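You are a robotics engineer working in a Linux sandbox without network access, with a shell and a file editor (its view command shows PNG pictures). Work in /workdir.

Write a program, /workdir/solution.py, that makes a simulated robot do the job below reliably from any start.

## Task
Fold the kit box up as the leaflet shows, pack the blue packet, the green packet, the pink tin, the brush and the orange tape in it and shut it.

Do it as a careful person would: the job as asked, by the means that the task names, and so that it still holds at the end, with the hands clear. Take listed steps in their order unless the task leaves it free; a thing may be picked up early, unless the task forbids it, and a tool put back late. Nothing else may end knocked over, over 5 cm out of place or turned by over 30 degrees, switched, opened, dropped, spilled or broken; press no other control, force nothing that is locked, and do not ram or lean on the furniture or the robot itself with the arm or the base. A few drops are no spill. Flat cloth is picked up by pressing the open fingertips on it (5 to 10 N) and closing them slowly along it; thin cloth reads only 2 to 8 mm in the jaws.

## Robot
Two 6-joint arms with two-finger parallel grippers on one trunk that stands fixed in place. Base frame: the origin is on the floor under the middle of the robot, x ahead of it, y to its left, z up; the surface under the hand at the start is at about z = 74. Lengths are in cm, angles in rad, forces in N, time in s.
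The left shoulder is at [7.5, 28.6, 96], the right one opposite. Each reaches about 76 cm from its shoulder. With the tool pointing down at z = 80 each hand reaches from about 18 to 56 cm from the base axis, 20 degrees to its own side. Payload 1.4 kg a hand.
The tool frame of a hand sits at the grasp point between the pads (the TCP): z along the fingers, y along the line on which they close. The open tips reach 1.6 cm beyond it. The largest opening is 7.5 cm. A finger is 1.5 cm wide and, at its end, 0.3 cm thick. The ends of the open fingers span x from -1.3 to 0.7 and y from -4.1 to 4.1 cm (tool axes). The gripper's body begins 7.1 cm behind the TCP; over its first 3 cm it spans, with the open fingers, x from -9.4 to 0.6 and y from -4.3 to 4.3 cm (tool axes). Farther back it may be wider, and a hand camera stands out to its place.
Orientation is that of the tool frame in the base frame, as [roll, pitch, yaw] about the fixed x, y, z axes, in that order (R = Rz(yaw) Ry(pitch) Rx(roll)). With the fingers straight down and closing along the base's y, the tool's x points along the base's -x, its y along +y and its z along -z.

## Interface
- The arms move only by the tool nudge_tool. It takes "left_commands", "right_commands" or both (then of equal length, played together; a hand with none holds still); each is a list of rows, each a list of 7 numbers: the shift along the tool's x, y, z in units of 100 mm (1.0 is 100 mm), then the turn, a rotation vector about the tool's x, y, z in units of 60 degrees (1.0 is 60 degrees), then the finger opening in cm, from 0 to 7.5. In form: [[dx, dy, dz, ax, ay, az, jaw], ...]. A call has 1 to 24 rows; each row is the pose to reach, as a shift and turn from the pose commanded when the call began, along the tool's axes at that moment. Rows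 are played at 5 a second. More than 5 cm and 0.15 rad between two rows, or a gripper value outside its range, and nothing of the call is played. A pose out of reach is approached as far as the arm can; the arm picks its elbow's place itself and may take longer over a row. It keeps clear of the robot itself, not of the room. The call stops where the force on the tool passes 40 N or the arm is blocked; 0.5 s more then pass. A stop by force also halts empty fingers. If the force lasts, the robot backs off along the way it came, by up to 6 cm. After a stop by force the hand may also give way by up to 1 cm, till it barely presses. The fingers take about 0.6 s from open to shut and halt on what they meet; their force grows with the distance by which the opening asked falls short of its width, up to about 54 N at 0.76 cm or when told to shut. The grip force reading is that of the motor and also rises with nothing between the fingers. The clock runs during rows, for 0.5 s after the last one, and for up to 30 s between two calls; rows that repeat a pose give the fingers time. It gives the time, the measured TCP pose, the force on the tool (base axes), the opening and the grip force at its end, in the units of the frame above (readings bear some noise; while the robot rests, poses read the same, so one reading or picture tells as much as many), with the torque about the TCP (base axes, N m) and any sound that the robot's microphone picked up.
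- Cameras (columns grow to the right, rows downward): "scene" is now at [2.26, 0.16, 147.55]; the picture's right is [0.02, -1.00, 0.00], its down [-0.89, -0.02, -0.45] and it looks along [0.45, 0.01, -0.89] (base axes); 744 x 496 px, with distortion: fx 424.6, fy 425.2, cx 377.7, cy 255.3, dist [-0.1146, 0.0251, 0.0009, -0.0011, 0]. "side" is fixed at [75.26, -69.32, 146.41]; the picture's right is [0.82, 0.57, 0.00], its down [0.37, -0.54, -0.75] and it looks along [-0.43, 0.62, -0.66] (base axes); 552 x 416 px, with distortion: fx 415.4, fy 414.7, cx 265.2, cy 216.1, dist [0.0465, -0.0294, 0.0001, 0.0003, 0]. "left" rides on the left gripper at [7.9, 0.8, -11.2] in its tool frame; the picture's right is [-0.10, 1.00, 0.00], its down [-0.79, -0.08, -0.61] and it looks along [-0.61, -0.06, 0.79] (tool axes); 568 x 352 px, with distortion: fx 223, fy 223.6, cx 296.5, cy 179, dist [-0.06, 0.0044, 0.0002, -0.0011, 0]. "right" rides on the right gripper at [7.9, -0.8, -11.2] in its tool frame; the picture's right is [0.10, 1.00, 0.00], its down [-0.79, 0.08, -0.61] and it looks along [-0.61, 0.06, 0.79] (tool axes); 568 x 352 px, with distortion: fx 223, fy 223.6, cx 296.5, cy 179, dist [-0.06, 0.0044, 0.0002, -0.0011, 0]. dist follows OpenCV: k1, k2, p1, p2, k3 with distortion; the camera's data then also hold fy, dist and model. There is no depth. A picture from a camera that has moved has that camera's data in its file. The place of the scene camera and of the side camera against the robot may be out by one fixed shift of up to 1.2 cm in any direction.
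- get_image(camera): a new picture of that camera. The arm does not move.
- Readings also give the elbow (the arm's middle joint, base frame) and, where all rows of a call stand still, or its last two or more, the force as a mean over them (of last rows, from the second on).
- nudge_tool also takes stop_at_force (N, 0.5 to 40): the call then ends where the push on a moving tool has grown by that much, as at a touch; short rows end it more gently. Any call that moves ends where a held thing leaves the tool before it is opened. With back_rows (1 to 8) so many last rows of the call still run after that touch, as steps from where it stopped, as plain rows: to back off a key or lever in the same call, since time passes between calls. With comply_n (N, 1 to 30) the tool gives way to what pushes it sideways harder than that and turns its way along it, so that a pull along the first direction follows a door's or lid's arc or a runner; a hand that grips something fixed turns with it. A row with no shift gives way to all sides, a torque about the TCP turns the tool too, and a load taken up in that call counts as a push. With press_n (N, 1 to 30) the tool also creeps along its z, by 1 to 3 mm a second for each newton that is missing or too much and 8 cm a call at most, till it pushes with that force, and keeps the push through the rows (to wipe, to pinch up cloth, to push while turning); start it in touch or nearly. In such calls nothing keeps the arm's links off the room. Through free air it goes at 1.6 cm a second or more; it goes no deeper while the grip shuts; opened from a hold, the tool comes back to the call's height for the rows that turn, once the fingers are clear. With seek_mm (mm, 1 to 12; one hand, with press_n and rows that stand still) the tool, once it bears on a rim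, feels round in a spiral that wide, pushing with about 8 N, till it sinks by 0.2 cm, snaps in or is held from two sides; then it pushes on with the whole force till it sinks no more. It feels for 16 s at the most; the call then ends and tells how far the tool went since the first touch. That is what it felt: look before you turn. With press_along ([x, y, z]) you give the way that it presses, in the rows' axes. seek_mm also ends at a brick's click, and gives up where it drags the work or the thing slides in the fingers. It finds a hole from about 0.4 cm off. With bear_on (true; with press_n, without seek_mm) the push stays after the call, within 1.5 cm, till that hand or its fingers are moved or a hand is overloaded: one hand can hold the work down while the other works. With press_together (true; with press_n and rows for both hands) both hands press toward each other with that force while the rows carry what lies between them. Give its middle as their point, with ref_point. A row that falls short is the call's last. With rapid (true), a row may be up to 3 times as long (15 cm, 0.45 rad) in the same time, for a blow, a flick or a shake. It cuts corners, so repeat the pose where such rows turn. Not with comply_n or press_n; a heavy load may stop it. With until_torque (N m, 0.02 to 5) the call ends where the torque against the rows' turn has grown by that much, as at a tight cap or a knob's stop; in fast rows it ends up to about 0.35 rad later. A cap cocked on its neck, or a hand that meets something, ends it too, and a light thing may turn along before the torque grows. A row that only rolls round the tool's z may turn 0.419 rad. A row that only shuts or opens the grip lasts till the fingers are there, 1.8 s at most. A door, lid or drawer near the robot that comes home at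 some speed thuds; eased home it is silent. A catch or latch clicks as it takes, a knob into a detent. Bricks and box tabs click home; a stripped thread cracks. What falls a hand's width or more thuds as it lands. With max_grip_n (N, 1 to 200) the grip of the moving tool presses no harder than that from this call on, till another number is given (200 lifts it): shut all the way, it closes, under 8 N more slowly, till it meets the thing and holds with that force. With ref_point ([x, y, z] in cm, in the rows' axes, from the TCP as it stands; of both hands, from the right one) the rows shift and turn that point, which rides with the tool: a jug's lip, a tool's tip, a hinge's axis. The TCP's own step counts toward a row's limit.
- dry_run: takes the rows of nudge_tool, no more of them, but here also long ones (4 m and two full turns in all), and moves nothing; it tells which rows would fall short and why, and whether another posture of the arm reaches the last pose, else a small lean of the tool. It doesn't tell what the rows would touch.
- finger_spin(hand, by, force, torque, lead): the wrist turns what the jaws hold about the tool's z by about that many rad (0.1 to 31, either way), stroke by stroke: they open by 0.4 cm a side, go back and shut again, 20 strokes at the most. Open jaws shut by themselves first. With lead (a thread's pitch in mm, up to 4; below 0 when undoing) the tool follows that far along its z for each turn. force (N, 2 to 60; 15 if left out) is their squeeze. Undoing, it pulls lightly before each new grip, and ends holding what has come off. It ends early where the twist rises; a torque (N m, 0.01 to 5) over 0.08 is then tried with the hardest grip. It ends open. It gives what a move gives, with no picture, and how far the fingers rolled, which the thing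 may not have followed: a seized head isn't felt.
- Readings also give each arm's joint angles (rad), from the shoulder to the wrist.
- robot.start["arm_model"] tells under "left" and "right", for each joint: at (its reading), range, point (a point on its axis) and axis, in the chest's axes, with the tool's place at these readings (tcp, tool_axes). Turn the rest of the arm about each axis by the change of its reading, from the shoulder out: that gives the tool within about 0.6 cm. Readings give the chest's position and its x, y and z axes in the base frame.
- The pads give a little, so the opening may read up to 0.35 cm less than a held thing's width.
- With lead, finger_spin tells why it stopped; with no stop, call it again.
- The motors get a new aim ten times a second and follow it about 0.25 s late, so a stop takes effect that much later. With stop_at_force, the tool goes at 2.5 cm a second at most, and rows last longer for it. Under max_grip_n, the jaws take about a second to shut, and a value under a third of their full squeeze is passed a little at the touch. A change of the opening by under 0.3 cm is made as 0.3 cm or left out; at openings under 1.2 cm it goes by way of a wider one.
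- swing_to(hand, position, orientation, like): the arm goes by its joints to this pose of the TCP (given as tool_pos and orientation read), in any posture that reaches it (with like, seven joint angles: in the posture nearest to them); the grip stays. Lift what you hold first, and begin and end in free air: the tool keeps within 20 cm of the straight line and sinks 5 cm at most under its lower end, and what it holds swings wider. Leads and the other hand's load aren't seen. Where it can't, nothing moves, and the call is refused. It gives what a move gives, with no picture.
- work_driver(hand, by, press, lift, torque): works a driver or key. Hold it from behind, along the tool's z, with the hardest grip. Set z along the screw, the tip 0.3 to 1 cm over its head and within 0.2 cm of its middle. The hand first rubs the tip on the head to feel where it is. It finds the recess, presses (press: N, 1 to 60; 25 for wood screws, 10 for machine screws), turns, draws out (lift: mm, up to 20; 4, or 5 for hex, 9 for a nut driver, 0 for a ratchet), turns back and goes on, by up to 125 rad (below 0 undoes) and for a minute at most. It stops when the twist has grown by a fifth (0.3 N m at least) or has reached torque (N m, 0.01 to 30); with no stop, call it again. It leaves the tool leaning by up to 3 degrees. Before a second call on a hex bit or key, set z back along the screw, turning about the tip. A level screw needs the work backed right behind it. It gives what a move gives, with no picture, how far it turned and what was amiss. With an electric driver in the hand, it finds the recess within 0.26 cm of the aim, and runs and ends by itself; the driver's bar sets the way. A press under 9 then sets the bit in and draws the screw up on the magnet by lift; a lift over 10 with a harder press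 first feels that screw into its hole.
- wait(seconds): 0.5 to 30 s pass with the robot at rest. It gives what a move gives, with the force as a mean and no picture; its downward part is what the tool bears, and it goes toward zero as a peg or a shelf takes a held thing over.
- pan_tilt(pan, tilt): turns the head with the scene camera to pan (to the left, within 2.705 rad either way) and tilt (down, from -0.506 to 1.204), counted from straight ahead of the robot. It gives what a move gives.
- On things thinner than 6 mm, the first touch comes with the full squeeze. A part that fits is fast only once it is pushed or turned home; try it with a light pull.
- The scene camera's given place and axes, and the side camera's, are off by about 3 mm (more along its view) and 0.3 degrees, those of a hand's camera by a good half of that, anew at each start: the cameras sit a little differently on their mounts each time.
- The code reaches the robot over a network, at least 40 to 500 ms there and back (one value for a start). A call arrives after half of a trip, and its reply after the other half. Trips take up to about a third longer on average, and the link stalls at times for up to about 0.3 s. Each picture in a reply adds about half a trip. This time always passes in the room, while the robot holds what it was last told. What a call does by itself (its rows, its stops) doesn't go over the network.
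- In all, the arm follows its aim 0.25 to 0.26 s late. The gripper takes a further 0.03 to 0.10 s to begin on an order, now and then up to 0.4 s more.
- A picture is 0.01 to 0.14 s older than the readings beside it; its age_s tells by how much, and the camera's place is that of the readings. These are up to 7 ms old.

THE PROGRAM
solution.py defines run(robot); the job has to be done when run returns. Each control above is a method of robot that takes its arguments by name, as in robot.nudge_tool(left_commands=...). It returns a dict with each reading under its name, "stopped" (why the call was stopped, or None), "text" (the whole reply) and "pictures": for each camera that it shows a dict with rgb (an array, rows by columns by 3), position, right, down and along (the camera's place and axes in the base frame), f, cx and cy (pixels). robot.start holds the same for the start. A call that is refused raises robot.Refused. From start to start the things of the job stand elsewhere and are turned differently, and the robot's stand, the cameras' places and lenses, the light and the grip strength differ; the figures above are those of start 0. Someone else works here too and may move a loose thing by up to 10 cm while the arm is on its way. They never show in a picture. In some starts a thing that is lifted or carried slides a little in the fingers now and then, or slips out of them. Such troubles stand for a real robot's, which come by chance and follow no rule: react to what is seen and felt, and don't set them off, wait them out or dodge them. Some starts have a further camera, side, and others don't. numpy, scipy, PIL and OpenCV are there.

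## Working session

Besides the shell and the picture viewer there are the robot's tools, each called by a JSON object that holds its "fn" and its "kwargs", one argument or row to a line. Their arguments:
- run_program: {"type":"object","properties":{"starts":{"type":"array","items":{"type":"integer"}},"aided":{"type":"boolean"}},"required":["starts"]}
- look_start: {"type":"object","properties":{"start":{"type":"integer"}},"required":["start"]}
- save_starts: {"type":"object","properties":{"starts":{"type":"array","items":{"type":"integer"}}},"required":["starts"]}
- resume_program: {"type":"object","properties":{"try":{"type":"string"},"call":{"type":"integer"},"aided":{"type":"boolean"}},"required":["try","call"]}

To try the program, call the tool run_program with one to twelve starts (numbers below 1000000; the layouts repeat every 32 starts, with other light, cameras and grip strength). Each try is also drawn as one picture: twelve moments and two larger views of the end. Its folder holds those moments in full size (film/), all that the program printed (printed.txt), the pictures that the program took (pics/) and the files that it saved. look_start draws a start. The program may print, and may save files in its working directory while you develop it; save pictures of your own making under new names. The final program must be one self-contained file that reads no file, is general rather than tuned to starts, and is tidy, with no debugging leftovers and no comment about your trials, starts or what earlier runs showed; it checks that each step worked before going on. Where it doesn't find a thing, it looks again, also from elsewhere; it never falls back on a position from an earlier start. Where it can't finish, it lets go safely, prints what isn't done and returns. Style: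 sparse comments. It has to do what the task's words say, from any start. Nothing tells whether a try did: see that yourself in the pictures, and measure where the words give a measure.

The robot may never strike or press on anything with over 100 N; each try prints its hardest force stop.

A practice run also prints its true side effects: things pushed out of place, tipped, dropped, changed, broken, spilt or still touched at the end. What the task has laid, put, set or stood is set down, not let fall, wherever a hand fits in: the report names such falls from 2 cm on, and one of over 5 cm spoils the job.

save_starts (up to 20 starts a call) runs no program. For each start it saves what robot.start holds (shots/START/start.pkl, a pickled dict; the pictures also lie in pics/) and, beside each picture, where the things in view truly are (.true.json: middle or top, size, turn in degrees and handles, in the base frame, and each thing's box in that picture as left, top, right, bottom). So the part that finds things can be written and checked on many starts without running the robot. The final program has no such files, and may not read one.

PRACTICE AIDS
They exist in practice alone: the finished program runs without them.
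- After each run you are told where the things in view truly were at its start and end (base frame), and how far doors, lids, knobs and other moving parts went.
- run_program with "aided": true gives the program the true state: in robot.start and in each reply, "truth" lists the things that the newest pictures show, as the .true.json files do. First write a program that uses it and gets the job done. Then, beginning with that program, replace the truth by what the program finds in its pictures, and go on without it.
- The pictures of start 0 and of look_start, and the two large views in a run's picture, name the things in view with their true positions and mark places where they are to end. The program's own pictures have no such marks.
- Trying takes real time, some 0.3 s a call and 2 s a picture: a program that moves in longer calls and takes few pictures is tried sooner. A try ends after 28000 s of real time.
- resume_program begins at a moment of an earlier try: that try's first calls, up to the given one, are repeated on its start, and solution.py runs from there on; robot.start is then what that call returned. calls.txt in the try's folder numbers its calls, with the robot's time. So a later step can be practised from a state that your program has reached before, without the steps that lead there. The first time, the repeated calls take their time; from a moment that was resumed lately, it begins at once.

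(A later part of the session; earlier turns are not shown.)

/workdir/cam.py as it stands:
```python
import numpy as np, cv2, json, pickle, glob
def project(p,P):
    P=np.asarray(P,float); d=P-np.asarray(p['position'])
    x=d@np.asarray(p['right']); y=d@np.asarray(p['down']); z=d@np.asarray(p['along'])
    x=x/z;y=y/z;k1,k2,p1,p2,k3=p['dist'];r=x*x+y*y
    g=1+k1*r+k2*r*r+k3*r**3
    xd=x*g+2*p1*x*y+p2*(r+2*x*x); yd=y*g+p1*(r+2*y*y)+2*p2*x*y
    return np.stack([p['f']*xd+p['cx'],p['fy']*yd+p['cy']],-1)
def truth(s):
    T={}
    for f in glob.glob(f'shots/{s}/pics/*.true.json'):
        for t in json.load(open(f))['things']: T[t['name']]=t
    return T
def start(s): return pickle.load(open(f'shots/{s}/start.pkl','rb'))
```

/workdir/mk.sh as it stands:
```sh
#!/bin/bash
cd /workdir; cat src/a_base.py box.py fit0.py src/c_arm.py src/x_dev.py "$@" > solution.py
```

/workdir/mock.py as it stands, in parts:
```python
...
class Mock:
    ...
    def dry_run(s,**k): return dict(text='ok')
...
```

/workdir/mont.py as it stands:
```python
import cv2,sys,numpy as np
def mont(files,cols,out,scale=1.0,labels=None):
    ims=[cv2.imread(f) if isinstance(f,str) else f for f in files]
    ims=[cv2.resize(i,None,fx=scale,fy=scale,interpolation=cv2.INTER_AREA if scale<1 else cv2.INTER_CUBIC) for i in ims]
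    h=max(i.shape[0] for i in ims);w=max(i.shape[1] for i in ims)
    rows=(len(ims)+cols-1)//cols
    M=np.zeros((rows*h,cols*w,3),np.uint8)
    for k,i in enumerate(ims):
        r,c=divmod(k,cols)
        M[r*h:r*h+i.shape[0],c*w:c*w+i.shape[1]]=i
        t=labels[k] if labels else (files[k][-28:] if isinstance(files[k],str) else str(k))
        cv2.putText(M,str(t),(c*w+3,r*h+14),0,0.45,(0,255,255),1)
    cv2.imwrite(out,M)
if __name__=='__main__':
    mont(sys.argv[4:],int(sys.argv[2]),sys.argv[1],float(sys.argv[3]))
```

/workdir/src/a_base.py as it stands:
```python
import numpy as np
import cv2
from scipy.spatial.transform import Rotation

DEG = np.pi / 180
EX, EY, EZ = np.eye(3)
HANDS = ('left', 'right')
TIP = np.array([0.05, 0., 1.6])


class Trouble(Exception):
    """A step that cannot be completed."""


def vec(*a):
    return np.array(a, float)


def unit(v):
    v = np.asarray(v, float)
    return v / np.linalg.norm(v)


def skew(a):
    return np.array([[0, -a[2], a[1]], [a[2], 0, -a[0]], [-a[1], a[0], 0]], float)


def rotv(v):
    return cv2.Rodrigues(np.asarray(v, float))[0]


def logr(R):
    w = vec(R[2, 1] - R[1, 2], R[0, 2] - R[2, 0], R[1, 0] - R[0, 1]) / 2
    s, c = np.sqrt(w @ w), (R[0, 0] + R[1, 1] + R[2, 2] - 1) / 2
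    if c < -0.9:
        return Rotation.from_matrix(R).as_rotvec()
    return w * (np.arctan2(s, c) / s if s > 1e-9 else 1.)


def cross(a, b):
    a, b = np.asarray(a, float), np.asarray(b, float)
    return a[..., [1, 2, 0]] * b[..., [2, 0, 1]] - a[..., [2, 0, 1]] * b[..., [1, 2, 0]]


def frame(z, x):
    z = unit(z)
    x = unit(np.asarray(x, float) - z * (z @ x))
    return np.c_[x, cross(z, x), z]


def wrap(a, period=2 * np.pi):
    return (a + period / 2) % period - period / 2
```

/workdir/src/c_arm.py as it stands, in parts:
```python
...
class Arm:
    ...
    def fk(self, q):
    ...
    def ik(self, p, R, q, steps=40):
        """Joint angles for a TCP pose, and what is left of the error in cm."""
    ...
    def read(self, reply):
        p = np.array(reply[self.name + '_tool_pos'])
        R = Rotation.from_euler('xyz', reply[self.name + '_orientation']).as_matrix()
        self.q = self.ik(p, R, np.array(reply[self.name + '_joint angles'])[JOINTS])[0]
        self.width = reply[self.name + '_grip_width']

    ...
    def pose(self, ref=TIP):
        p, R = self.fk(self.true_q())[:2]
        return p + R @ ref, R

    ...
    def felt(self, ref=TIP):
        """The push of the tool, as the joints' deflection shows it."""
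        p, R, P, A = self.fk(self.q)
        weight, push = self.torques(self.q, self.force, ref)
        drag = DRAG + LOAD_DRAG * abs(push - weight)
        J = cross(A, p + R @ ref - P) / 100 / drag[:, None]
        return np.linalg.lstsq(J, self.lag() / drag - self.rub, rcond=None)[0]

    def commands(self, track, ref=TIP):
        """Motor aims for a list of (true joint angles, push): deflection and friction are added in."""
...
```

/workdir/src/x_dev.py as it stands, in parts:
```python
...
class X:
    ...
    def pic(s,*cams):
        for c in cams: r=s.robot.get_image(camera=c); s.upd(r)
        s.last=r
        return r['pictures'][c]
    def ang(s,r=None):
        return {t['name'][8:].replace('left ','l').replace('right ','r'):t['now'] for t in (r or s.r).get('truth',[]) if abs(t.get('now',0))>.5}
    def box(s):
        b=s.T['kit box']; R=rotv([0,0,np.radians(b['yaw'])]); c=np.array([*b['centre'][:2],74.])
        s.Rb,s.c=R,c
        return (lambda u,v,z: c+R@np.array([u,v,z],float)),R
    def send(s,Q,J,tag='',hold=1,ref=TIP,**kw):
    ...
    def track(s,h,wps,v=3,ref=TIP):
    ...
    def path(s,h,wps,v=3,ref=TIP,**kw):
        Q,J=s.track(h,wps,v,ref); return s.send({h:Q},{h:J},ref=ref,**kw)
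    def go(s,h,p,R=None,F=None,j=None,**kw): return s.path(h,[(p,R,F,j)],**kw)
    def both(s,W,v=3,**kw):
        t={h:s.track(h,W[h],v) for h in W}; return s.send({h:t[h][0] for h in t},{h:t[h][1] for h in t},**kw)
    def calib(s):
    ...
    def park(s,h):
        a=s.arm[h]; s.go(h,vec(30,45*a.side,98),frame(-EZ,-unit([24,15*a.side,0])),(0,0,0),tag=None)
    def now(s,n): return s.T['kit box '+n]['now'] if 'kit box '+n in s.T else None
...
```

View /workdir/v/a.png

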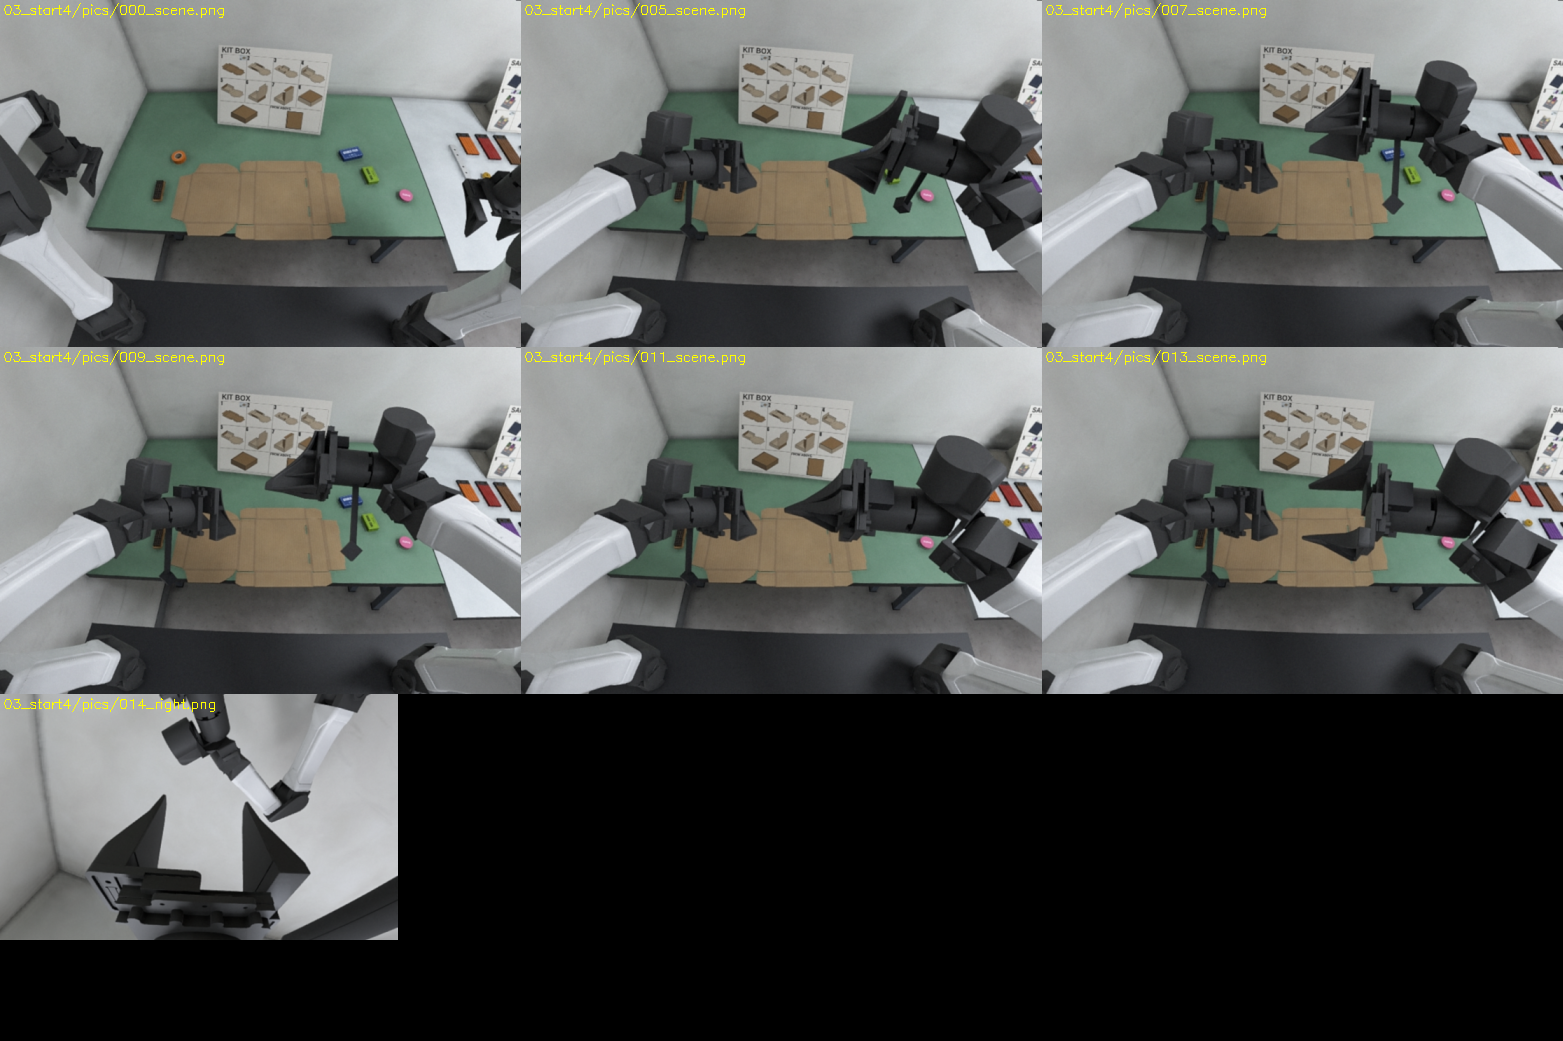

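```bash
cd /workdir; cat > e16.py <<'E'
def run(robot):
    x=X(robot); x.calib(); x.park('left'); h='right'; a=x.arm[h]
    B,Rb=x.box(); D=lambda *a:Rb@vec(*a); V=-2; S=-1
    RL=frame(D(-.1,-.55,-.8),D(-1,0,0))
    x.go('left',B(-3,V+1,14),RL,j=0,tag=None); x.path('left',[(B(-3,V+1,1),),(B(-3,V+1,.5),),(None,None,(0,0,-15))],v=1)
    J=3; ref=vec(-.6,J/2,1.6)
    def ori(lean,rock,yaw):
        return Rb@rotv(EZ*yaw*DEG)@rotv(EY*S*lean*DEG)@rotv(EX*rock*DEG)@frame(-EZ,-EY)
    x.go(h,B(S*16,V,8),ori(8,-3,-7),j=J,tag=None,ref=ref)
    x.path(h,[(B(S*16,V,1),),(B(S*16,V,0),),(None,None,D(0,0,-2))],v=.5,ref=ref,tag='land')
    z0=(Rb.T@(a.pose(ref)[0]-x.c))[2]
    def two(w,v=.5,tag='',**k):
        Q,Jw=x.track(h,w,v,ref); F=a.force*[-.5,-.5,0]+[0,0,-15]; b=x.arm['left']; F0=b.force
        QL=b.commands([(x.way['left'][0],F0+(F-F0)*(i+1)/len(Q)) for i in range(len(Q))])
        r=x.send({h:Q,'left':QL},{h:Jw,'left':[0]},ref=ref,tag=None,**k); p=Rb.T@(a.pose(ref)[0]-x.c); F=Rb.T@a.felt(ref)
        A=x.now('left side')*DEG; t=x.T['kit box']
        print(tag,p,'F',F.round(1),'f %.1f'%(F[0]*np.sin(A)+F[2]*np.cos(A)),x.ang(),t['centre'],t['yaw'])
        if r['stopped']: raise Trouble
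    def arc(A,N,f,R=None,L=5.05):
        c,s=np.cos(A*DEG),np.sin(A*DEG); return B(S*(10.15+L*c),V,z0+L*s),R,D(-S*(N*c+f*s),0,f*c-N*s)
    two([(B(S*15.2,V,z0),None,D(-S*3,0,-2.5)),(None,None,D(-S*6,0,-1))],v=.25,tag='push')
    for A,rock in ((2,8),(4,16),(6,26),(8,35)): two([arc(A,6,.35*A,ori(8,rock,-7))],tag=f'cam{A}')
    two([arc(10,5.5,3.5,ori(20,35,3))],tag='unyaw'); x.pic(h)
    for A in (15,20,30,45,60): two([arc(A,4.5*np.cos(A*DEG)**3,4.5)],tag=f'A{A}')
    two([arc(A,0,0) for A in (50,40,30,20,10)],tag='back'); x.pic(h)
E
./mk.sh e16.py; python3 mock.py 11 | grep -i "short\|error\|calls"; python3 - <<'E'
exec(open('/workdir/src/a_base.py').read())
S=-1
ori=lambda lean,rock,yaw: rotv(EZ*yaw*DEG)@rotv(EY*S*lean*DEG)@rotv(EX*rock*DEG)@frame(-EZ,-EY)
for o in ((8,-3,-7),(8,35,-7),(20,35,3)):
    R=ori(*o); print(o,R[:,2].round(2),'A-B',(R@vec(1.3,0,0)).round(2),'y',R[:,1].round(2))
E
```

```text
calls 21
(8, -3, -7) [ 0.13 -0.07 -0.99] A-B [-0.17 -1.29  0.07] y [-0.98  0.12 -0.14]
(8, 35, -7) [ 0.18  0.56 -0.81] A-B [-0.03 -1.07 -0.74] y [-0.98  0.12 -0.14]
(20, 35, 3) [ 0.25  0.59 -0.77] A-B [ 0.31 -1.05 -0.7 ] y [-0.94 -0.05 -0.34]
```

{"fn": "run_program", "kwargs": {
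  "starts": [11],
  "aided": true
}}

```text
start 11: the program crashed; ended at 36 s after 27 calls; force stops 0; side effects: wj kit is still touched; picture: runs/024_start11/film.png
truly, at the start (base frame, cm): kit box middle [49.5, -1.9, 74.1], turned 13.0 degrees; blue packet middle [43.0, -38.9, 74.9], turned -87.0 degrees; kit box inside top [49.4, -1.8, 74.3], turned 13.0 degrees; green packet middle [61.7, -36.9, 74.9], turned 159.0 degrees; pink tin middle [64.7, -28.5, 74.8], turned -102.0 degrees; brush middle [54.5, 52.0, 74.9], turned 142.0 degrees; orange tape middle [69.8, 36.7, 74.9], turned -47.0 degrees; kit box lid flap middle [41.7, 30.9, 74.1], turned to 0.0 degrees (shut 90.0, open 0.0); kit box left lid wing middle [32.7, 18.0, 74.1], turned to 0.0 degrees (shut 90.0, open 0.0); kit box lid middle [44.2, 20.4, 74.1], turned to 0.0 degrees (shut 90.0, open 0.0); kit box right lid wing middle [55.5, 23.4, 74.1], turned to 0.0 degrees (shut 90.0, open 0.0); kit box left front ear middle [39.8, -16.3, 74.1], turned to -0.0 degrees (shut 90.0, open 0.0)
truly, at the end (base frame, cm): kit box middle [49.4, -1.9, 74.1], turned 13.0 degrees; blue packet middle [43.0, -38.9, 74.9], turned -87.0 degrees; kit box inside top [49.4, -1.8, 74.3], turned 13.0 degrees; green packet middle [61.7, -36.9, 74.9], turned 159.0 degrees; pink tin middle [64.7, -28.5, 74.8], turned -102.0 degrees; brush middle [54.5, 52.0, 74.9], turned 142.0 degrees; orange tape middle [69.8, 36.7, 74.9], turned -47.0 degrees; kit box left side middle [37.1, -4.8, 74.1], turned to 0.0 degrees (shut 90.0, open 0.0); kit box left front ear middle [39.8, -16.3, 74.2], turned to 0.0 degrees (shut 90.0, open 0.0); kit box front wall middle [52.1, -13.3, 74.1], turned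 to 0.0 degrees (shut 90.0, open 0.0); kit box back wall middle [46.8, 9.5, 74.1], turned to 0.0 degrees (shut 90.0, open 0.0); kit box left back ear middle [34.4, 6.5, 74.2], turned to 0.0 degrees (shut 90.0, open 0.0); kit box wall top middle [52.8, -16.1, 74.2], turned to -0.0 degrees (shut 90.0, open 0.0); kit box right side middle [61.8, 1.0, 74.1], turned to 0.0 degrees (shut 90.0, open 0.0); kit box inner wall middle [53.4, -18.9, 74.2], turned to -0.0 degrees (shut 90.0, open 0.0); kit box right front ear middle [64.5, -10.4, 74.2], turned to -0.0 degrees (shut 90.0, open 0.0)
truly, parts that move: kit box lid flap turns from 90 (shut) to 0 (open) degrees: 0 at the start, 0 to 0 on the way, 0 at the end; kit box left lid wing turns from 90 (shut) to 0 (open) degrees: 0 at the start, 0 to 0 on the way, 0 at the end; kit box lid turns from 90 (shut) to 0 (open) degrees: 0 at the start, 0 to 0 on the way, 0 at the end; kit box right lid wing turns from 90 (shut) to 0 (open) degrees: 0 at the start, 0 to 0 on the way, 0 at the end; kit box left front ear turns from 90 (shut) to 0 (open) degrees: -0 at the start, -0 to -0 on the way, 0 at the end; kit box left side turns from 90 (shut) to 0 (open) degrees: 0 at the start, 0 to 0 on the way, 0 at the end; kit box back wall turns from 90 (shut) to 0 (open) degrees: -0 at the start, -0 to -0 on the way, 0 at the end; kit box left back ear turns from 90 (shut) to 0 (open) degrees: 0 at the start, 0 to 0 on the way, 0 at the end
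every row is in reach
cal left 4 [-1.04  0.92 -1.48  1.47 -1.1   1.34] [ 0.03  0.14 -0.06] 0.07
cal right 4 [-0.32 -1.8   1.37 -1.54 -0.99  1.81] [ 0.24  0.09 -0.06] 0.04
 l [-3.41 -1.01  0.05] e [-0.41 -0.01 -0.45] F [  0.6   0.7 -14.1] w 0.0 {}
land r [-15.98  -2.13   0.42] e [ 0.02 -0.13  0.42] F [ 0.4 -0.3 -5.8] w 2.99 {}
  DRY left hand would fall short: row 6 (row 6: the arm would meet the other arm; short by 0.7 cm and 0.017 rad; another posture of the arm reaches the last pose)
right hand would fall short: row 6 (row 6: the arm would meet the other arm; short by 2.4 cm and 0.087 rad; no clear posture reaches the last pose from here; it does with the tool turned by [0.035, -0.262, 0.0] rad about the base axes)
Traceback (most recent call last):
  File "solution.py", line 363, in run
    two([(B(S*15.2,V,z0),None,D(-S*3,0,-2.5)),(None,None,D(-S*6,0,-1))],v=.25,tag='push')
    ~~~^^^^^^^^^^^^^^^^^^^^^^^^^^^^^^^^^^^^^^^^^^^^^^^^^^^^^^^^^^^^^^^^^^^^^^^^^^^^^^^^^^
  File "solution.py", line 357, in two
    r=x.send({h:Q,'left':QL},{h:Jw,'left':[0]},ref=ref,tag=None,**k); p=Rb.T@(a.pose(ref)[0]-x.c); F=Rb.T@a.felt(ref)
  File "solution.py", line 286, in send
    if 'short' in t and 'no row' not in t: print('  DRY',t); raise Trouble(t)
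                                                             ^^^^^^^^^^^^^^^^
<run_path>.Trouble: left hand would fall short: row 6 (row 6: the arm would meet the other arm; short by 0.7 cm and 0.017 rad; another posture of the arm reaches the last pose)
right hand would fall short: row 6 (row 6: the arm would meet the other arm; short by 2.4 cm and 0.087 rad; no clear posture reaches the last pose from here; it does with the tool turned by [0.035, -0.262, 0.0] rad about the base axes)
```

```bash
cd /workdir; sed -i 's/V=-2; S=-1/V=-3; S=-1/; s/RL=frame(D(-.1,-.55,-.8),D(-1,0,0))/RL=frame(D(-.1,-.75,-.65),D(0,1,0))/; s/B(-3,V+1,/B(-2.5,V+2.5,/g' e16.py; ./mk.sh e16.py; python3 mock.py 11 | grep -i "short\|error\|calls"
```

```text
calls 21
```

```bash
cd /workdir; sed -i 's/RL=frame(D(-.1,-.75,-.65),D(0,1,0))/RL=frame(D(-.1,-.68,-.72),D(.5,1,0))/' e16.py; ./mk.sh e16.py; python3 mock.py 11 | grep -i "short\|error\|calls"
```

```text
calls 22
```

{"fn": "run_program", "kwargs": {
  "starts": [11],
  "aided": true
}}

```text
start 11: the program crashed; ended at 34 s after 27 calls; force stops 0; side effects: wj kit is still touched; picture: runs/025_start11/film.png
truly, at the start (base frame, cm): kit box middle [49.5, -1.9, 74.1], turned 13.0 degrees; blue packet middle [43.0, -38.9, 74.9], turned -87.0 degrees; kit box inside top [49.4, -1.8, 74.3], turned 13.0 degrees; green packet middle [61.7, -36.9, 74.9], turned 159.0 degrees; pink tin middle [64.7, -28.5, 74.8], turned -102.0 degrees; brush middle [54.5, 52.0, 74.9], turned 142.0 degrees; orange tape middle [69.8, 36.7, 74.9], turned -47.0 degrees; kit box lid flap middle [41.7, 30.9, 74.1], turned to 0.0 degrees (shut 90.0, open 0.0); kit box left lid wing middle [32.7, 18.0, 74.1], turned to 0.0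 degrees (shut 90.0, open 0.0); kit box lid middle [44.2, 20.4, 74.1], turned to 0.0 degrees (shut 90.0, open 0.0); kit box right lid wing middle [55.5, 23.4, 74.1], turned to 0.0 degrees (shut 90.0, open 0.0); kit box left front ear middle [39.8, -16.3, 74.1], turned to -0.0 degrees (shut 90.0, open 0.0)
truly, at the end (base frame, cm): kit box middle [49.5, -1.9, 74.1], turned 13.0 degrees; blue packet middle [43.0, -38.9, 74.9], turned -87.0 degrees; kit box inside top [49.4, -1.8, 74.3], turned 13.0 degrees; green packet middle [61.7, -36.9, 74.9], turned 159.0 degrees; pink tin middle [64.7, -28.5, 74.8], turned -102.0 degrees; brush middle [54.5, 52.0, 74.9], turned 142.0 degrees; orange tape middle [69.8, 36.7, 74.9], turned -47.0 degrees; kit box left side middle [37.1, -4.8, 74.1], turned to 0.0 degrees (shut 90.0, open 0.0); kit box back wall middle [46.8, 9.5, 74.1], turned to 0.0 degrees (shut 90.0, open 0.0); kit box left front ear middle [39.8, -16.3, 74.2], turned to 0.0 degrees (shut 90.0, open 0.0); kit box front wall middle [52.1, -13.3, 74.1], turned to 0.0 degrees (shut 90.0, open 0.0); kit box left back ear middle [34.4, 6.5, 74.1], turned to 0.0 degrees (shut 90.0, open 0.0); kit box wall top middle [52.8, -16.1, 74.2], turned to -0.0 degrees (shut 90.0, open 0.0); kit box right side middle [61.8, 1.0, 74.1], turned to 0.0 degrees (shut 90.0, open 0.0); kit box inner wall middle [53.4, -18.9, 74.2], turned to -0.0 degrees (shut 90.0, open 0.0); kit box right back ear middle [59.1, 12.4, 74.1], turned to 0.0 degrees (shut 90.0, open 0.0)
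truly, parts that move: kit box lid flap turns from 90 (shut) to 0 (open) degrees: 0 at the start, 0 to 0 on the way, 0 at the end; kit box left lid wing turns from 90 (shut) to 0 (open) degrees: 0 at the start, 0 to 0 on the way, 0 at the end; kit box lid turns from 90 (shut) to 0 (open) degrees: 0 at the start, 0 to 0 on the way, 0 at the end; kit box right lid wing turns from 90 (shut) to 0 (open) degrees: 0 at the start, 0 to 0 on the way, 0 at the end; kit box left front ear turns from 90 (shut) to 0 (open) degrees: -0 at the start, -0 to -0 on the way, 0 at the end; kit box left side turns from 90 (shut) to 0 (open) degrees: 0 at the start, 0 to 0 on the way, 0 at the end; kit box back wall turns from 90 (shut) to 0 (open) degrees: -0 at the start, -0 to -0 on the way, 0 at the end; kit box left back ear turns from 90 (shut) to 0 (open) degrees: 0 at the start, 0 to 0 on the way, 0 at the end
every row is in reach
cal left 4 [-1.06  0.84 -1.38  1.44 -1.11  1.35] [ 0.02  0.14 -0.05] 0.07
cal right 4 [-0.3  -1.8   1.36 -1.5  -0.96  1.83] [ 0.23  0.07 -0.07] 0.05
 l [-2.88 -0.63  0.45] e [-0.38 -0.13 -0.05] F [  0.8   0.2 -14.7] w 0.0 {}
  DRY right hand would fall short: row 4, 5, 6, 7, 8, 9, 10, 11, 12, 13, 14, 15, 16, 17, 18, 19, 20, 21 (row 4: the arm would meet the other arm; short by 0.7 cm and 0.0 rad; no clear posture reaches the last pose from here; it does with the tool turned by [0.035, -0.262, 0.035] rad about the base axes)
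Traceback (most recent call last):
  File "solution.py", line 352, in run
    x.path(h,[(B(S*16,V,1),),(B(S*16,V,0),),(None,None,D(0,0,-2))],v=.5,ref=ref,tag='land')
    ~~~~~~^^^^^^^^^^^^^^^^^^^^^^^^^^^^^^^^^^^^^^^^^^^^^^^^^^^^^^^^^^^^^^^^^^^^^^^^^^^^^^^^^
  File "solution.py", line 313, in path
    Q,J=s.track(h,wps,v,ref); return s.send({h:Q},{h:J},ref=ref,**kw)
                                     ~~~~~~^^^^^^^^^^^^^^^^^^^^^^^^^^
  File "solution.py", line 286, in send
    if 'short' in t and 'no row' not in t: print('  DRY',t); raise Trouble(t)
                                                             ^^^^^^^^^^^^^^^^
<run_path>.Trouble: right hand would fall short: row 4, 5, 6, 7, 8, 9, 10, 11, 12, 13, 14, 15, 16, 17, 18, 19, 20, 21 (row 4: the arm would meet the other arm; short by 0.7 cm and 0.0 rad; no clear posture reaches the last pose from here; it does with the tool turned by [0.035, -0.262, 0.035] rad about the base axes)
```

```bash
cd /workdir; ls runs/024_start11/film; python3 mont.py v/a.png 2 1 runs/024_start11/film/$(ls runs/024_start11/film | tail -1) runs/025_start11/film/$(ls runs/025_start11/film | tail -1); python3 - <<'E'
from cam import start
import numpy as np
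s=start(0)
m=s['arm_model']['right']
for k,v in m.items(): print(k,np.round(v,2).tolist())
E
```

```text
00_0s.png
01_7s.png
02_7s.png
03_12s.png
04_12s.png
05_18s.png
06_18s.png
07_28s.png
08_28s.png
09_36s.png
10_36s.png
11_36s.png
at [-0.01, 0.33, 0.0, 1.55, 1.25, 1.56, -0.03]
range [[-2.58, 3.02], [-1.54, 2.06], [0.0, 0.0], [0.03, 3.05], [-1.54, 1.54], [0.03, 3.11], [-2.06, 2.06]]
point [[6.0, -30.0, -4.09], [8.0, -30.02, 0.0], [8.0, -30.02, 0.0], [16.68, -30.11, 24.93], [41.83, -30.38, 23.05], [45.8, -30.42, 15.66], [41.86, -30.35, 12.12]]
axis [[0.0, 0.0, 1.0], [0.01, 1.0, 0.0], [0.0, 0.0, 0.0], [0.01, 1.0, 0.0], [0.01, 1.0, 0.0], [-1.0, 0.01, -0.0], [0.0, 0.01, -1.0]]Traceback (most recent call last):
  File "<stdin>", line 5, in <module>
    return _wrapfunc(a, 'round', decimals=decimals, out=out)
    return _wrapit(obj, method, *args, **kwds)
    result = getattr(arr, method)(*args, **kwds)
numpy._core._exceptions._UFuncOutputCastingError: Cannot cast ufunc 'multiply' output from dtype('float64') to dtype('bool') with casting rule 'same_kind'
```

View /workdir/runs/024_start11/film.png

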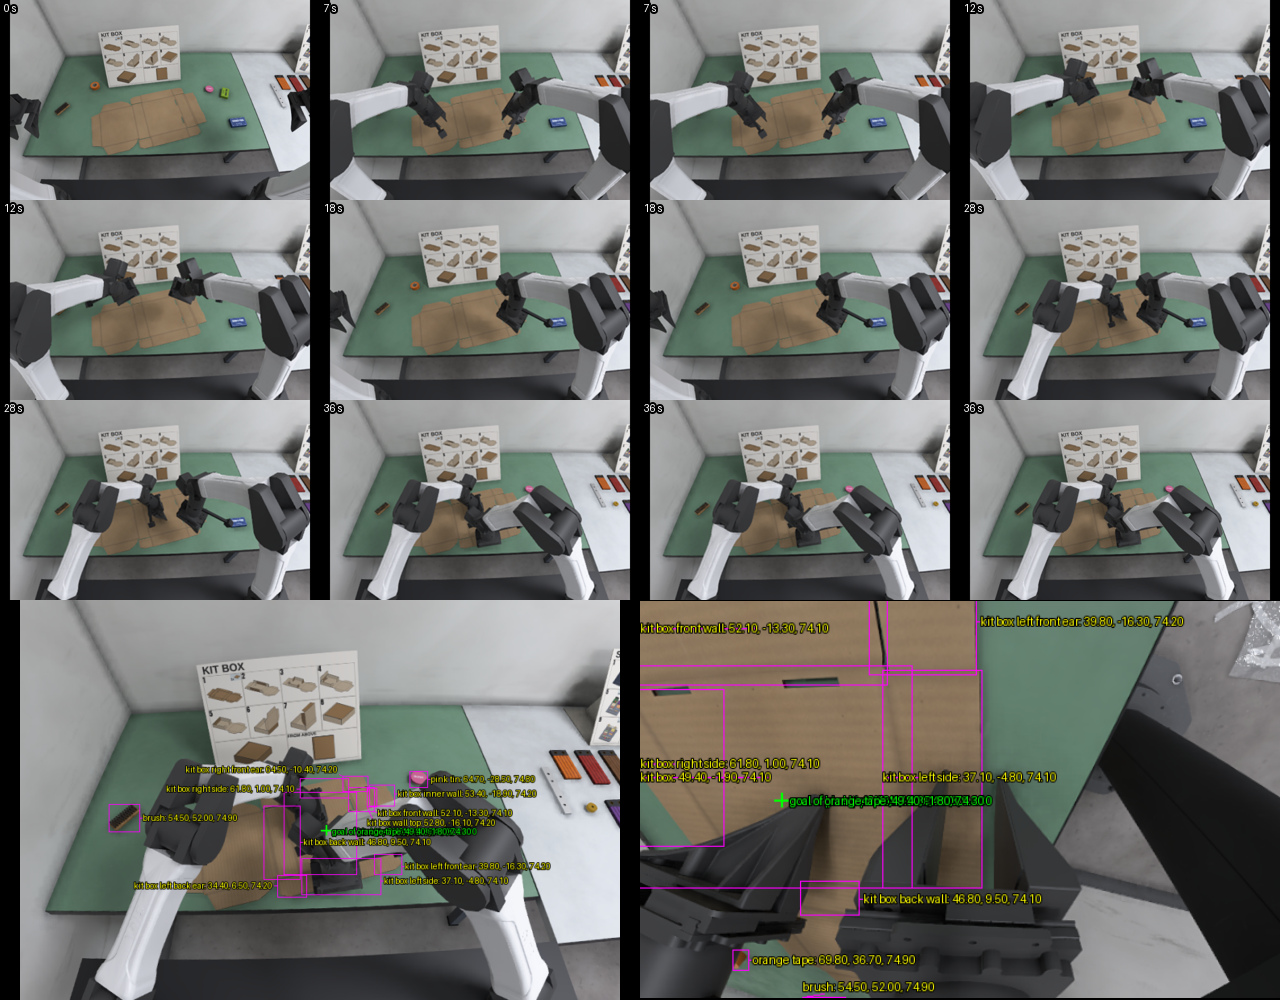

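```bash
cd /workdir; python3 - <<'E'
s=open('e16.py').read()
i=s.index("    RL="); j=s.index("    J=3")
s=s[:i]+"""    RL=frame(D(-.35,-.3,-.9),D(0,1,0)); pl=B(-3.5,V,.3)+RL@vec(0,3.75,0)*np.sign((RL[:,1]@D(1,0,0)))
    x.go('left',pl+12*EZ,RL,j=7.5,tag=None); x.path('left',[(pl+.7*EZ,),(pl,),(None,None,(0,0,-15))],v=1)
"""+s[j:]
s=s.replace("'left':[0]","'left':[7.5]")
open('e16.py','w').write(s)
E
./mk.sh e16.py; python3 mock.py 11 | grep -i "short\|error\|calls"
```

```text
  ik short left 5.52 [ 0.57  1.18  0.53  1.3   1.1  -0.68]
  ik short left 1.74 [ 0.56  1.43  0.42  1.1   1.1  -0.66]
  ik short left 1.72 [ 0.56  1.44  0.42  1.09  1.1  -0.66]
  ik short left 1.72 [ 0.56  1.44  0.42  1.09  1.1  -0.66]
calls 21
```

{"fn": "run_program", "kwargs": {
  "starts": [11],
  "aided": true
}}

```text
start 11: the program crashed; ended at 29 s after 23 calls; force stops 0; side effects: wj kit is still touched; picture: runs/026_start11/film.png
truly, at the start (base frame, cm): kit box middle [49.5, -1.9, 74.1], turned 13.0 degrees; blue packet middle [43.0, -38.9, 74.9], turned -87.0 degrees; kit box inside top [49.4, -1.8, 74.3], turned 13.0 degrees; green packet middle [61.7, -36.9, 74.9], turned 159.0 degrees; pink tin middle [64.7, -28.5, 74.8], turned -102.0 degrees; brush middle [54.5, 52.0, 74.9], turned 142.0 degrees; orange tape middle [69.8, 36.7, 74.9], turned -47.0 degrees; kit box lid flap middle [41.7, 30.9, 74.1], turned to 0.0 degrees (shut 90.0, open 0.0); kit box left lid wing middle [32.7, 18.0, 74.1], turned to 0.0 degrees (shut 90.0, open 0.0); kit box lid middle [44.2, 20.4, 74.1], turned to 0.0 degrees (shut 90.0, open 0.0); kit box right lid wing middle [55.5, 23.4, 74.1], turned to 0.0 degrees (shut 90.0, open 0.0); kit box left front ear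 middle [39.8, -16.3, 74.1], turned to -0.0 degrees (shut 90.0, open 0.0)
truly, at the end (base frame, cm): kit box middle [50.5, -2.7, 74.1], turned 14.0 degrees; blue packet middle [43.0, -38.9, 74.9], turned -87.0 degrees; kit box inside top [50.5, -2.5, 74.3], turned 14.0 degrees; green packet middle [61.7, -36.9, 74.9], turned 159.0 degrees; pink tin middle [64.7, -28.5, 74.8], turned -102.0 degrees; brush middle [54.5, 52.0, 74.9], turned 142.0 degrees; orange tape middle [69.8, 36.7, 74.9], turned -47.0 degrees; kit box left side middle [38.2, -5.7, 74.2], turned to 0.0 degrees (shut 90.0, open 0.0); kit box front wall middle [53.3, -14.1, 74.1], turned to 0.0 degrees (shut 90.0, open 0.0); kit box left front ear middle [41.0, -17.1, 74.2], turned to 0.0 degrees (shut 90.0, open 0.0); kit box back wall middle [47.7, 8.7, 74.1], turned to 0.0 degrees (shut 90.0, open 0.0); kit box wall top middle [54.0, -16.9, 74.1], turned to -0.0 degrees (shut 90.0, open 0.0); kit box right side middle [62.9, 0.4, 74.1], turned to 0.0 degrees (shut 90.0, open 0.0); kit box left back ear middle [35.4, 5.6, 74.2], turned to 0.1 degrees (shut 90.0, open 0.0); kit box inner wall middle [54.7, -19.6, 74.2], turned to -0.0 degrees (shut 90.0, open 0.0); kit box right front ear middle [65.7, -11.1, 74.2], turned to 0.0 degrees (shut 90.0, open 0.0)
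truly, parts that move: kit box lid flap turns from 90 (shut) to 0 (open) degrees: 0 at the start, 0 to 0 on the way, 0 at the end; kit box left lid wing turns from 90 (shut) to 0 (open) degrees: 0 at the start, 0 to 0 on the way, 0 at the end; kit box lid turns from 90 (shut) to 0 (open) degrees: 0 at the start, 0 to 0 on the way, 0 at the end; kit box right lid wing turns from 90 (shut) to 0 (open) degrees: 0 at the start, 0 to 0 on the way, 0 at the end; kit box left front ear turns from 90 (shut) to 0 (open) degrees: -0 at the start, -0 to -0 on the way, 0 at the end; kit box left side turns from 90 (shut) to 0 (open) degrees: 0 at the start, 0 to 0 on the way, 0 at the end; kit box back wall turns from 90 (shut) to 0 (open) degrees: -0 at the start, -0 to -0 on the way, 0 at the end; kit box left back ear turns from 90 (shut) to 0 (open) degrees: 0 at the start, 0 to 0.1 on the way, 0.1 at the end
every row is in reach
cal left 4 [-1.05  0.87 -1.44  1.48 -1.11  1.34] [ 0.03  0.14 -0.04] 0.07
cal right 4 [-0.27 -1.74  1.32 -1.54 -0.93  1.86] [ 0.26  0.07 -0.08] 0.05
  ik short left 5.52 [ 0.57  1.18  0.53  1.3   1.1  -0.68]
  ik short left 1.74 [ 0.56  1.43  0.42  1.1   1.1  -0.66]
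  ik short left 1.72 [ 0.56  1.44  0.42  1.09  1.1  -0.66]
  ik short left 1.72 [ 0.56  1.44  0.42  1.09  1.1  -0.66]
 l [-1.17 -2.29  0.94] e [-0.13 -0.28  2.05] F [  1.4  -0.6 -14.8] w 7.42 {}
  DRY right hand would fall short: row 9, 10 (row 9: the arm would meet the other arm; short by 0.9 cm and 0.087 rad; no clear posture reaches the last pose from here; it does with the tool turned by [0.157, 0.209, 0.0] rad about the base axes)
Traceback (most recent call last):
  File "solution.py", line 351, in run
    x.go(h,B(S*16,V,8),ori(8,-3,-7),j=J,tag=None,ref=ref)
    ~~~~^^^^^^^^^^^^^^^^^^^^^^^^^^^^^^^^^^^^^^^^^^^^^^^^^
  File "solution.py", line 314, in go
    def go(s,h,p,R=None,F=None,j=None,**kw): return s.path(h,[(p,R,F,j)],**kw)
                                                    ~~~~~~^^^^^^^^^^^^^^^^^^^^
  File "solution.py", line 313, in path
    Q,J=s.track(h,wps,v,ref); return s.send({h:Q},{h:J},ref=ref,**kw)
                                     ~~~~~~^^^^^^^^^^^^^^^^^^^^^^^^^^
  File "solution.py", line 286, in send
    if 'short' in t and 'no row' not in t: print('  DRY',t); raise Trouble(t)
                                                             ^^^^^^^^^^^^^^^^
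<run_path>.Trouble: right hand would fall short: row 9, 10 (row 9: the arm would meet the other arm; short by 0.9 cm and 0.087 rad; no clear posture reaches the last pose from here; it does with the tool turned by [0.157, 0.209, 0.0] rad about the base axes)
```

```bash
cd /workdir; cat > e17.py <<'E'
import re
def spheres(a,q):
    p,R,P,A=a.fk(q)
    T=np.array([[0,0,0,2],[-2,0,-4,4],[-2,0,-9,5],[-7,0,-9,5],[-4.4,0,-14,4],[8,0,-11,2.5],[-4.4,0,-19,5]])
    return np.r_[np.c_[p+T[:,:3]@R.T,T[:,3]],[[*P[3],5],[*(P[2]+P[3])/2,4]]]
def run(robot):
    x=X(robot); x.box(); rng=np.random.default_rng(1); out=[]
    W={h:[(vec(34,26*a.side,98),frame(-EZ,-EX),None,7.5)] for h,a in x.arm.items()}; x.both(W,tag=None)
    def sample(a,p):
        for _ in range(200):
            t=rng.uniform(0,55*DEG); ph=rng.uniform(0,2*np.pi); rad=unit([p[0]-6,p[1]-30*a.side,0])
            R=rotv(vec(np.cos(ph),np.sin(ph),0)*t)@rotv(EZ*rng.uniform(-2,2))@frame(-EZ,-rad)
            q,e=a.ik(p,R,a.q,25)
            if e<.05 and (q-a.lo).min()>.08 and (a.hi-q).min()>.08: return R,q
    def rows(a,poses):
        pc,Rc=a.aim; return [[*(Rc.T@(p-pc)/10),*(logr(Rc.T@R)/(np.pi/3)),a.jaw] for p,R in poses]
    L,Rt=x.arm['left'],x.arm['right']; n=0
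    while n<700:
        if n==450 and L.jaw>1: x.both({h:[(None,None,None,0)] for h in HANDS},tag=None,hold=4)
        c=vec(rng.uniform(30,50),rng.uniform(-12,12),78); sl,sr=sample(L,c),sample(Rt,c)
        if not sl or not sr: continue
        ph=rng.uniform(-1.8,1.8); d=unit([np.sin(ph),np.cos(ph),rng.normal(0,.15)])
        ql,qr=sl[1],sr[1]; Q={}
        for s in np.arange(34,-.1,-1):
            ql,e1=L.ik(c+d*s/2,sl[0],ql,12); qr,e2=Rt.ik(c-d*s/2,sr[0],qr,12); S1,S2=spheres(L,ql),spheres(Rt,qr)
            if (np.linalg.norm(S1[:,None,:3]-S2[:,:3],axis=2)-S1[:,None,3]-S2[:,3]).min()<0: break
        ss=s+8-np.arange(22)*.6
        ok=True
        for a,sg,(R,q) in ((L,1,sl),(Rt,-1,sr)):
            if a.ik(c+sg*d*ss[0]/2,R,q)[1]>.05: ok=False
        if not ok: continue
        cm={h:rows(a,[(vec(36,24*a.side,88),R)]+[(c+sg*d*s/2,R) for s in ss]) for h,a,sg,R in (('left',L,1,sl[0]),('right',Rt,-1,sr[0]))}
        try: t=robot.dry_run(left_commands=cm['left'],right_commands=cm['right'])['text']
        except robot.Refused as e: print('ref',e); continue
        n+=1; out.append(dict(c=c,d=d,ss=ss,l=sl,r=sr,t=t,jaw=L.jaw))
    out2=[]
    while len(out2)<200:
        a=Rt; c=vec(rng.uniform(30,36),rng.uniform(-25,20),rng.uniform(75,84)); s=sample(a,c)
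        if not s: continue
        d=unit([-1,rng.normal(0,.2),rng.normal(0,.1)]); ss=np.arange(22)*.8
        t=robot.dry_run(right_commands=rows(a,[(vec(36,-24,88),s[0])]+[(c+d*k,s[0]) for k in ss]),left_commands=rows(L,[(vec(30,45,98),L.aim[1])]*23))['text']
        out2.append(dict(c=c,d=d,ss=ss,r=s,t=t))
    pickle.dump((out,out2),open('probe.pkl','wb')); print('done')
E
./mk.sh e17.py; time python3 mock.py 11 | grep -i "short\|error\|calls"; rm -f probe.pkl
```

```text
calls 2
real	0m25.036s
user	0m25.164s
sys	0m0.040s
```

{"fn": "run_program", "kwargs": {
  "starts": [11]
}}

```text
start 11: the program crashed; ended at 0 s after 0 calls; force stops 0; side effects: none; picture: runs/027_start11/film.png
truly, at the start (base frame, cm): kit box middle [49.5, -1.9, 74.1], turned 13.0 degrees; blue packet middle [43.0, -38.9, 74.9], turned -87.0 degrees; kit box inside top [49.4, -1.8, 74.3], turned 13.0 degrees; green packet middle [61.7, -36.9, 74.9], turned 159.0 degrees; pink tin middle [64.7, -28.5, 74.8], turned -102.0 degrees; brush middle [54.5, 52.0, 74.9], turned 142.0 degrees; orange tape middle [69.8, 36.7, 74.9], turned -47.0 degrees; kit box lid flap middle [41.7, 30.9, 74.1], turned to 0.0 degrees (shut 90.0, open 0.0); kit box left lid wing middle [32.7, 18.0, 74.1], turned to 0.0 degrees (shut 90.0, open 0.0); kit box lid middle [44.2, 20.4, 74.1], turned to 0.0 degrees (shut 90.0, open 0.0); kit box right lid wing middle [55.5, 23.4, 74.1], turned to 0.0 degrees (shut 90.0, open 0.0); kit box left front ear middle [39.8, -16.3, 74.1], turned to -0.0 degrees (shut 90.0, open 0.0)
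truly, at the end (base frame, cm): kit box middle [49.5, -1.9, 74.1], turned 13.0 degrees; blue packet middle [43.0, -38.9, 74.9], turned -87.0 degrees; kit box inside top [49.4, -1.8, 74.3], turned 13.0 degrees; green packet middle [61.7, -36.9, 74.9], turned 159.0 degrees; pink tin middle [64.7, -28.5, 74.8], turned -102.0 degrees; brush middle [54.5, 52.0, 74.9], turned 142.0 degrees; orange tape middle [69.8, 36.7, 74.9], turned -47.0 degrees; kit box lid flap middle [41.7, 30.9, 74.1], turned to 0.0 degrees (shut 90.0, open 0.0); kit box left lid wing middle [32.7, 18.0, 74.1], turned to 0.0 degrees (shut 90.0, open 0.0); kit box lid middle [44.2, 20.4, 74.1], turned to 0.0 degrees (shut 90.0, open 0.0); kit box right lid wing middle [55.5, 23.4, 74.1], turned to 0.0 degrees (shut 90.0, open 0.0); kit box left front ear middle [39.8, -16.3, 74.1], turned to -0.0 degrees (shut 90.0, open 0.0)
truly, parts that move: kit box lid flap turns from 90 (shut) to 0 (open) degrees: 0 at the start, 0 to 0 on the way, 0 at the end; kit box left lid wing turns from 90 (shut) to 0 (open) degrees: 0 at the start, 0 to 0 on the way, 0 at the end; kit box lid turns from 90 (shut) to 0 (open) degrees: 0 at the start, 0 to 0 on the way, 0 at the end; kit box right lid wing turns from 90 (shut) to 0 (open) degrees: 0 at the start, 0 to 0 on the way, 0 at the end; kit box left front ear turns from 90 (shut) to 0 (open) degrees: -0 at the start, -0 to -0 on the way, -0 at the end
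Traceback (most recent call last):
  File "solution.py", line 349, in run
    x=X(robot); x.box(); rng=np.random.default_rng(1); out=[]
                ~~~~~^^
  File "solution.py", line 262, in box
    b=s.T['kit box']; R=rotv([0,0,np.radians(b['yaw'])]); c=np.array([*b['centre'][:2],74.])
      ~~~^^^^^^^^^^^
KeyError: 'kit box'
```

{"fn": "run_program", "kwargs": {
  "starts": [11],
  "aided": true
}}

```text
start 11: the program ran to its end; ended at 82 s after 904 calls; force stops 0; side effects: none; picture: runs/028_start11/film.png
truly, at the start (base frame, cm): kit box middle [49.5, -1.9, 74.1], turned 13.0 degrees; blue packet middle [43.0, -38.9, 74.9], turned -87.0 degrees; kit box inside top [49.4, -1.8, 74.3], turned 13.0 degrees; green packet middle [61.7, -36.9, 74.9], turned 159.0 degrees; pink tin middle [64.7, -28.5, 74.8], turned -102.0 degrees; brush middle [54.5, 52.0, 74.9], turned 142.0 degrees; orange tape middle [69.8, 36.7, 74.9], turned -47.0 degrees; kit box lid flap middle [41.7, 30.9, 74.1], turned to 0.0 degrees (shut 90.0, open 0.0); kit box left lid wing middle [32.7, 18.0, 74.1], turned to 0.0 degrees (shut 90.0, open 0.0); kit box lid middle [44.2, 20.4, 74.1], turned to 0.0 degrees (shut 90.0, open 0.0); kit box right lid wing middle [55.5, 23.4, 74.1], turned to 0.0 degrees (shut 90.0, open 0.0); kit box left front ear middle [39.8, -16.3, 74.1], turned to -0.0 degrees (shut 90.0, open 0.0)
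truly, at the end (base frame, cm): kit box middle [49.5, -1.9, 74.1], turned 13.0 degrees; blue packet middle [43.0, -38.9, 74.9], turned -87.0 degrees; kit box inside top [49.4, -1.8, 74.3], turned 13.0 degrees; green packet middle [61.7, -36.9, 74.9], turned 159.0 degrees; pink tin middle [64.7, -28.5, 74.8], turned -102.0 degrees; brush middle [54.5, 52.0, 74.9], turned 142.0 degrees; orange tape middle [69.8, 36.7, 74.9], turned -47.0 degrees; kit box left lid wing middle [32.7, 18.0, 74.1], turned to 0.0 degrees (shut 90.0, open 0.0); kit box lid flap middle [41.7, 30.9, 74.1], turned to 0.0 degrees (shut 90.0, open 0.0); kit box left front ear middle [39.8, -16.3, 74.1], turned to -0.0 degrees (shut 90.0, open 0.0); kit box lid middle [44.2, 20.4, 74.1], turned to 0.0 degrees (shut 90.0, open 0.0); kit box left back ear middle [34.4, 6.5, 74.1], turned to 0.0 degrees (shut 90.0, open 0.0); kit box inner wall middle [53.4, -18.9, 74.1], turned to -0.0 degrees (shut 90.0, open 0.0); kit box back wall middle [46.8, 9.5, 74.1], turned to -0.0 degrees (shut 90.0, open 0.0); kit box wall top middle [52.8, -16.1, 74.1], turned to -0.0 degrees (shut 90.0, open 0.0); kit box left side middle [37.1, -4.8, 74.1], turned to 0.0 degrees (shut 90.0, open 0.0)
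truly, parts that move: kit box lid flap turns from 90 (shut) to 0 (open) degrees: 0 at the start, 0 to 0 on the way, 0 at the end; kit box left lid wing turns from 90 (shut) to 0 (open) degrees: 0 at the start, 0 to 0 on the way, 0 at the end; kit box lid turns from 90 (shut) to 0 (open) degrees: 0 at the start, 0 to 0 on the way, 0 at the end; kit box right lid wing turns from 90 (shut) to 0 (open) degrees: 0 at the start, 0 to 0 on the way, 0 at the end; kit box left front ear turns from 90 (shut) to 0 (open) degrees: -0 at the start, -0 to -0 on the way, -0 at the end; kit box left back ear turns from 90 (shut) to 0 (open) degrees: 0 at the start, 0 to 0 on the way, 0 at the end; kit box inner wall turns from 90 (shut) to 0 (open) degrees: -0 at the start, -0 to -0 on the way, -0 at the end; kit box back wall turns from 90 (shut) to 0 (open) degrees: -0 at the start, -0 to -0 on the way, -0 at the end
every row is in reach
done
```

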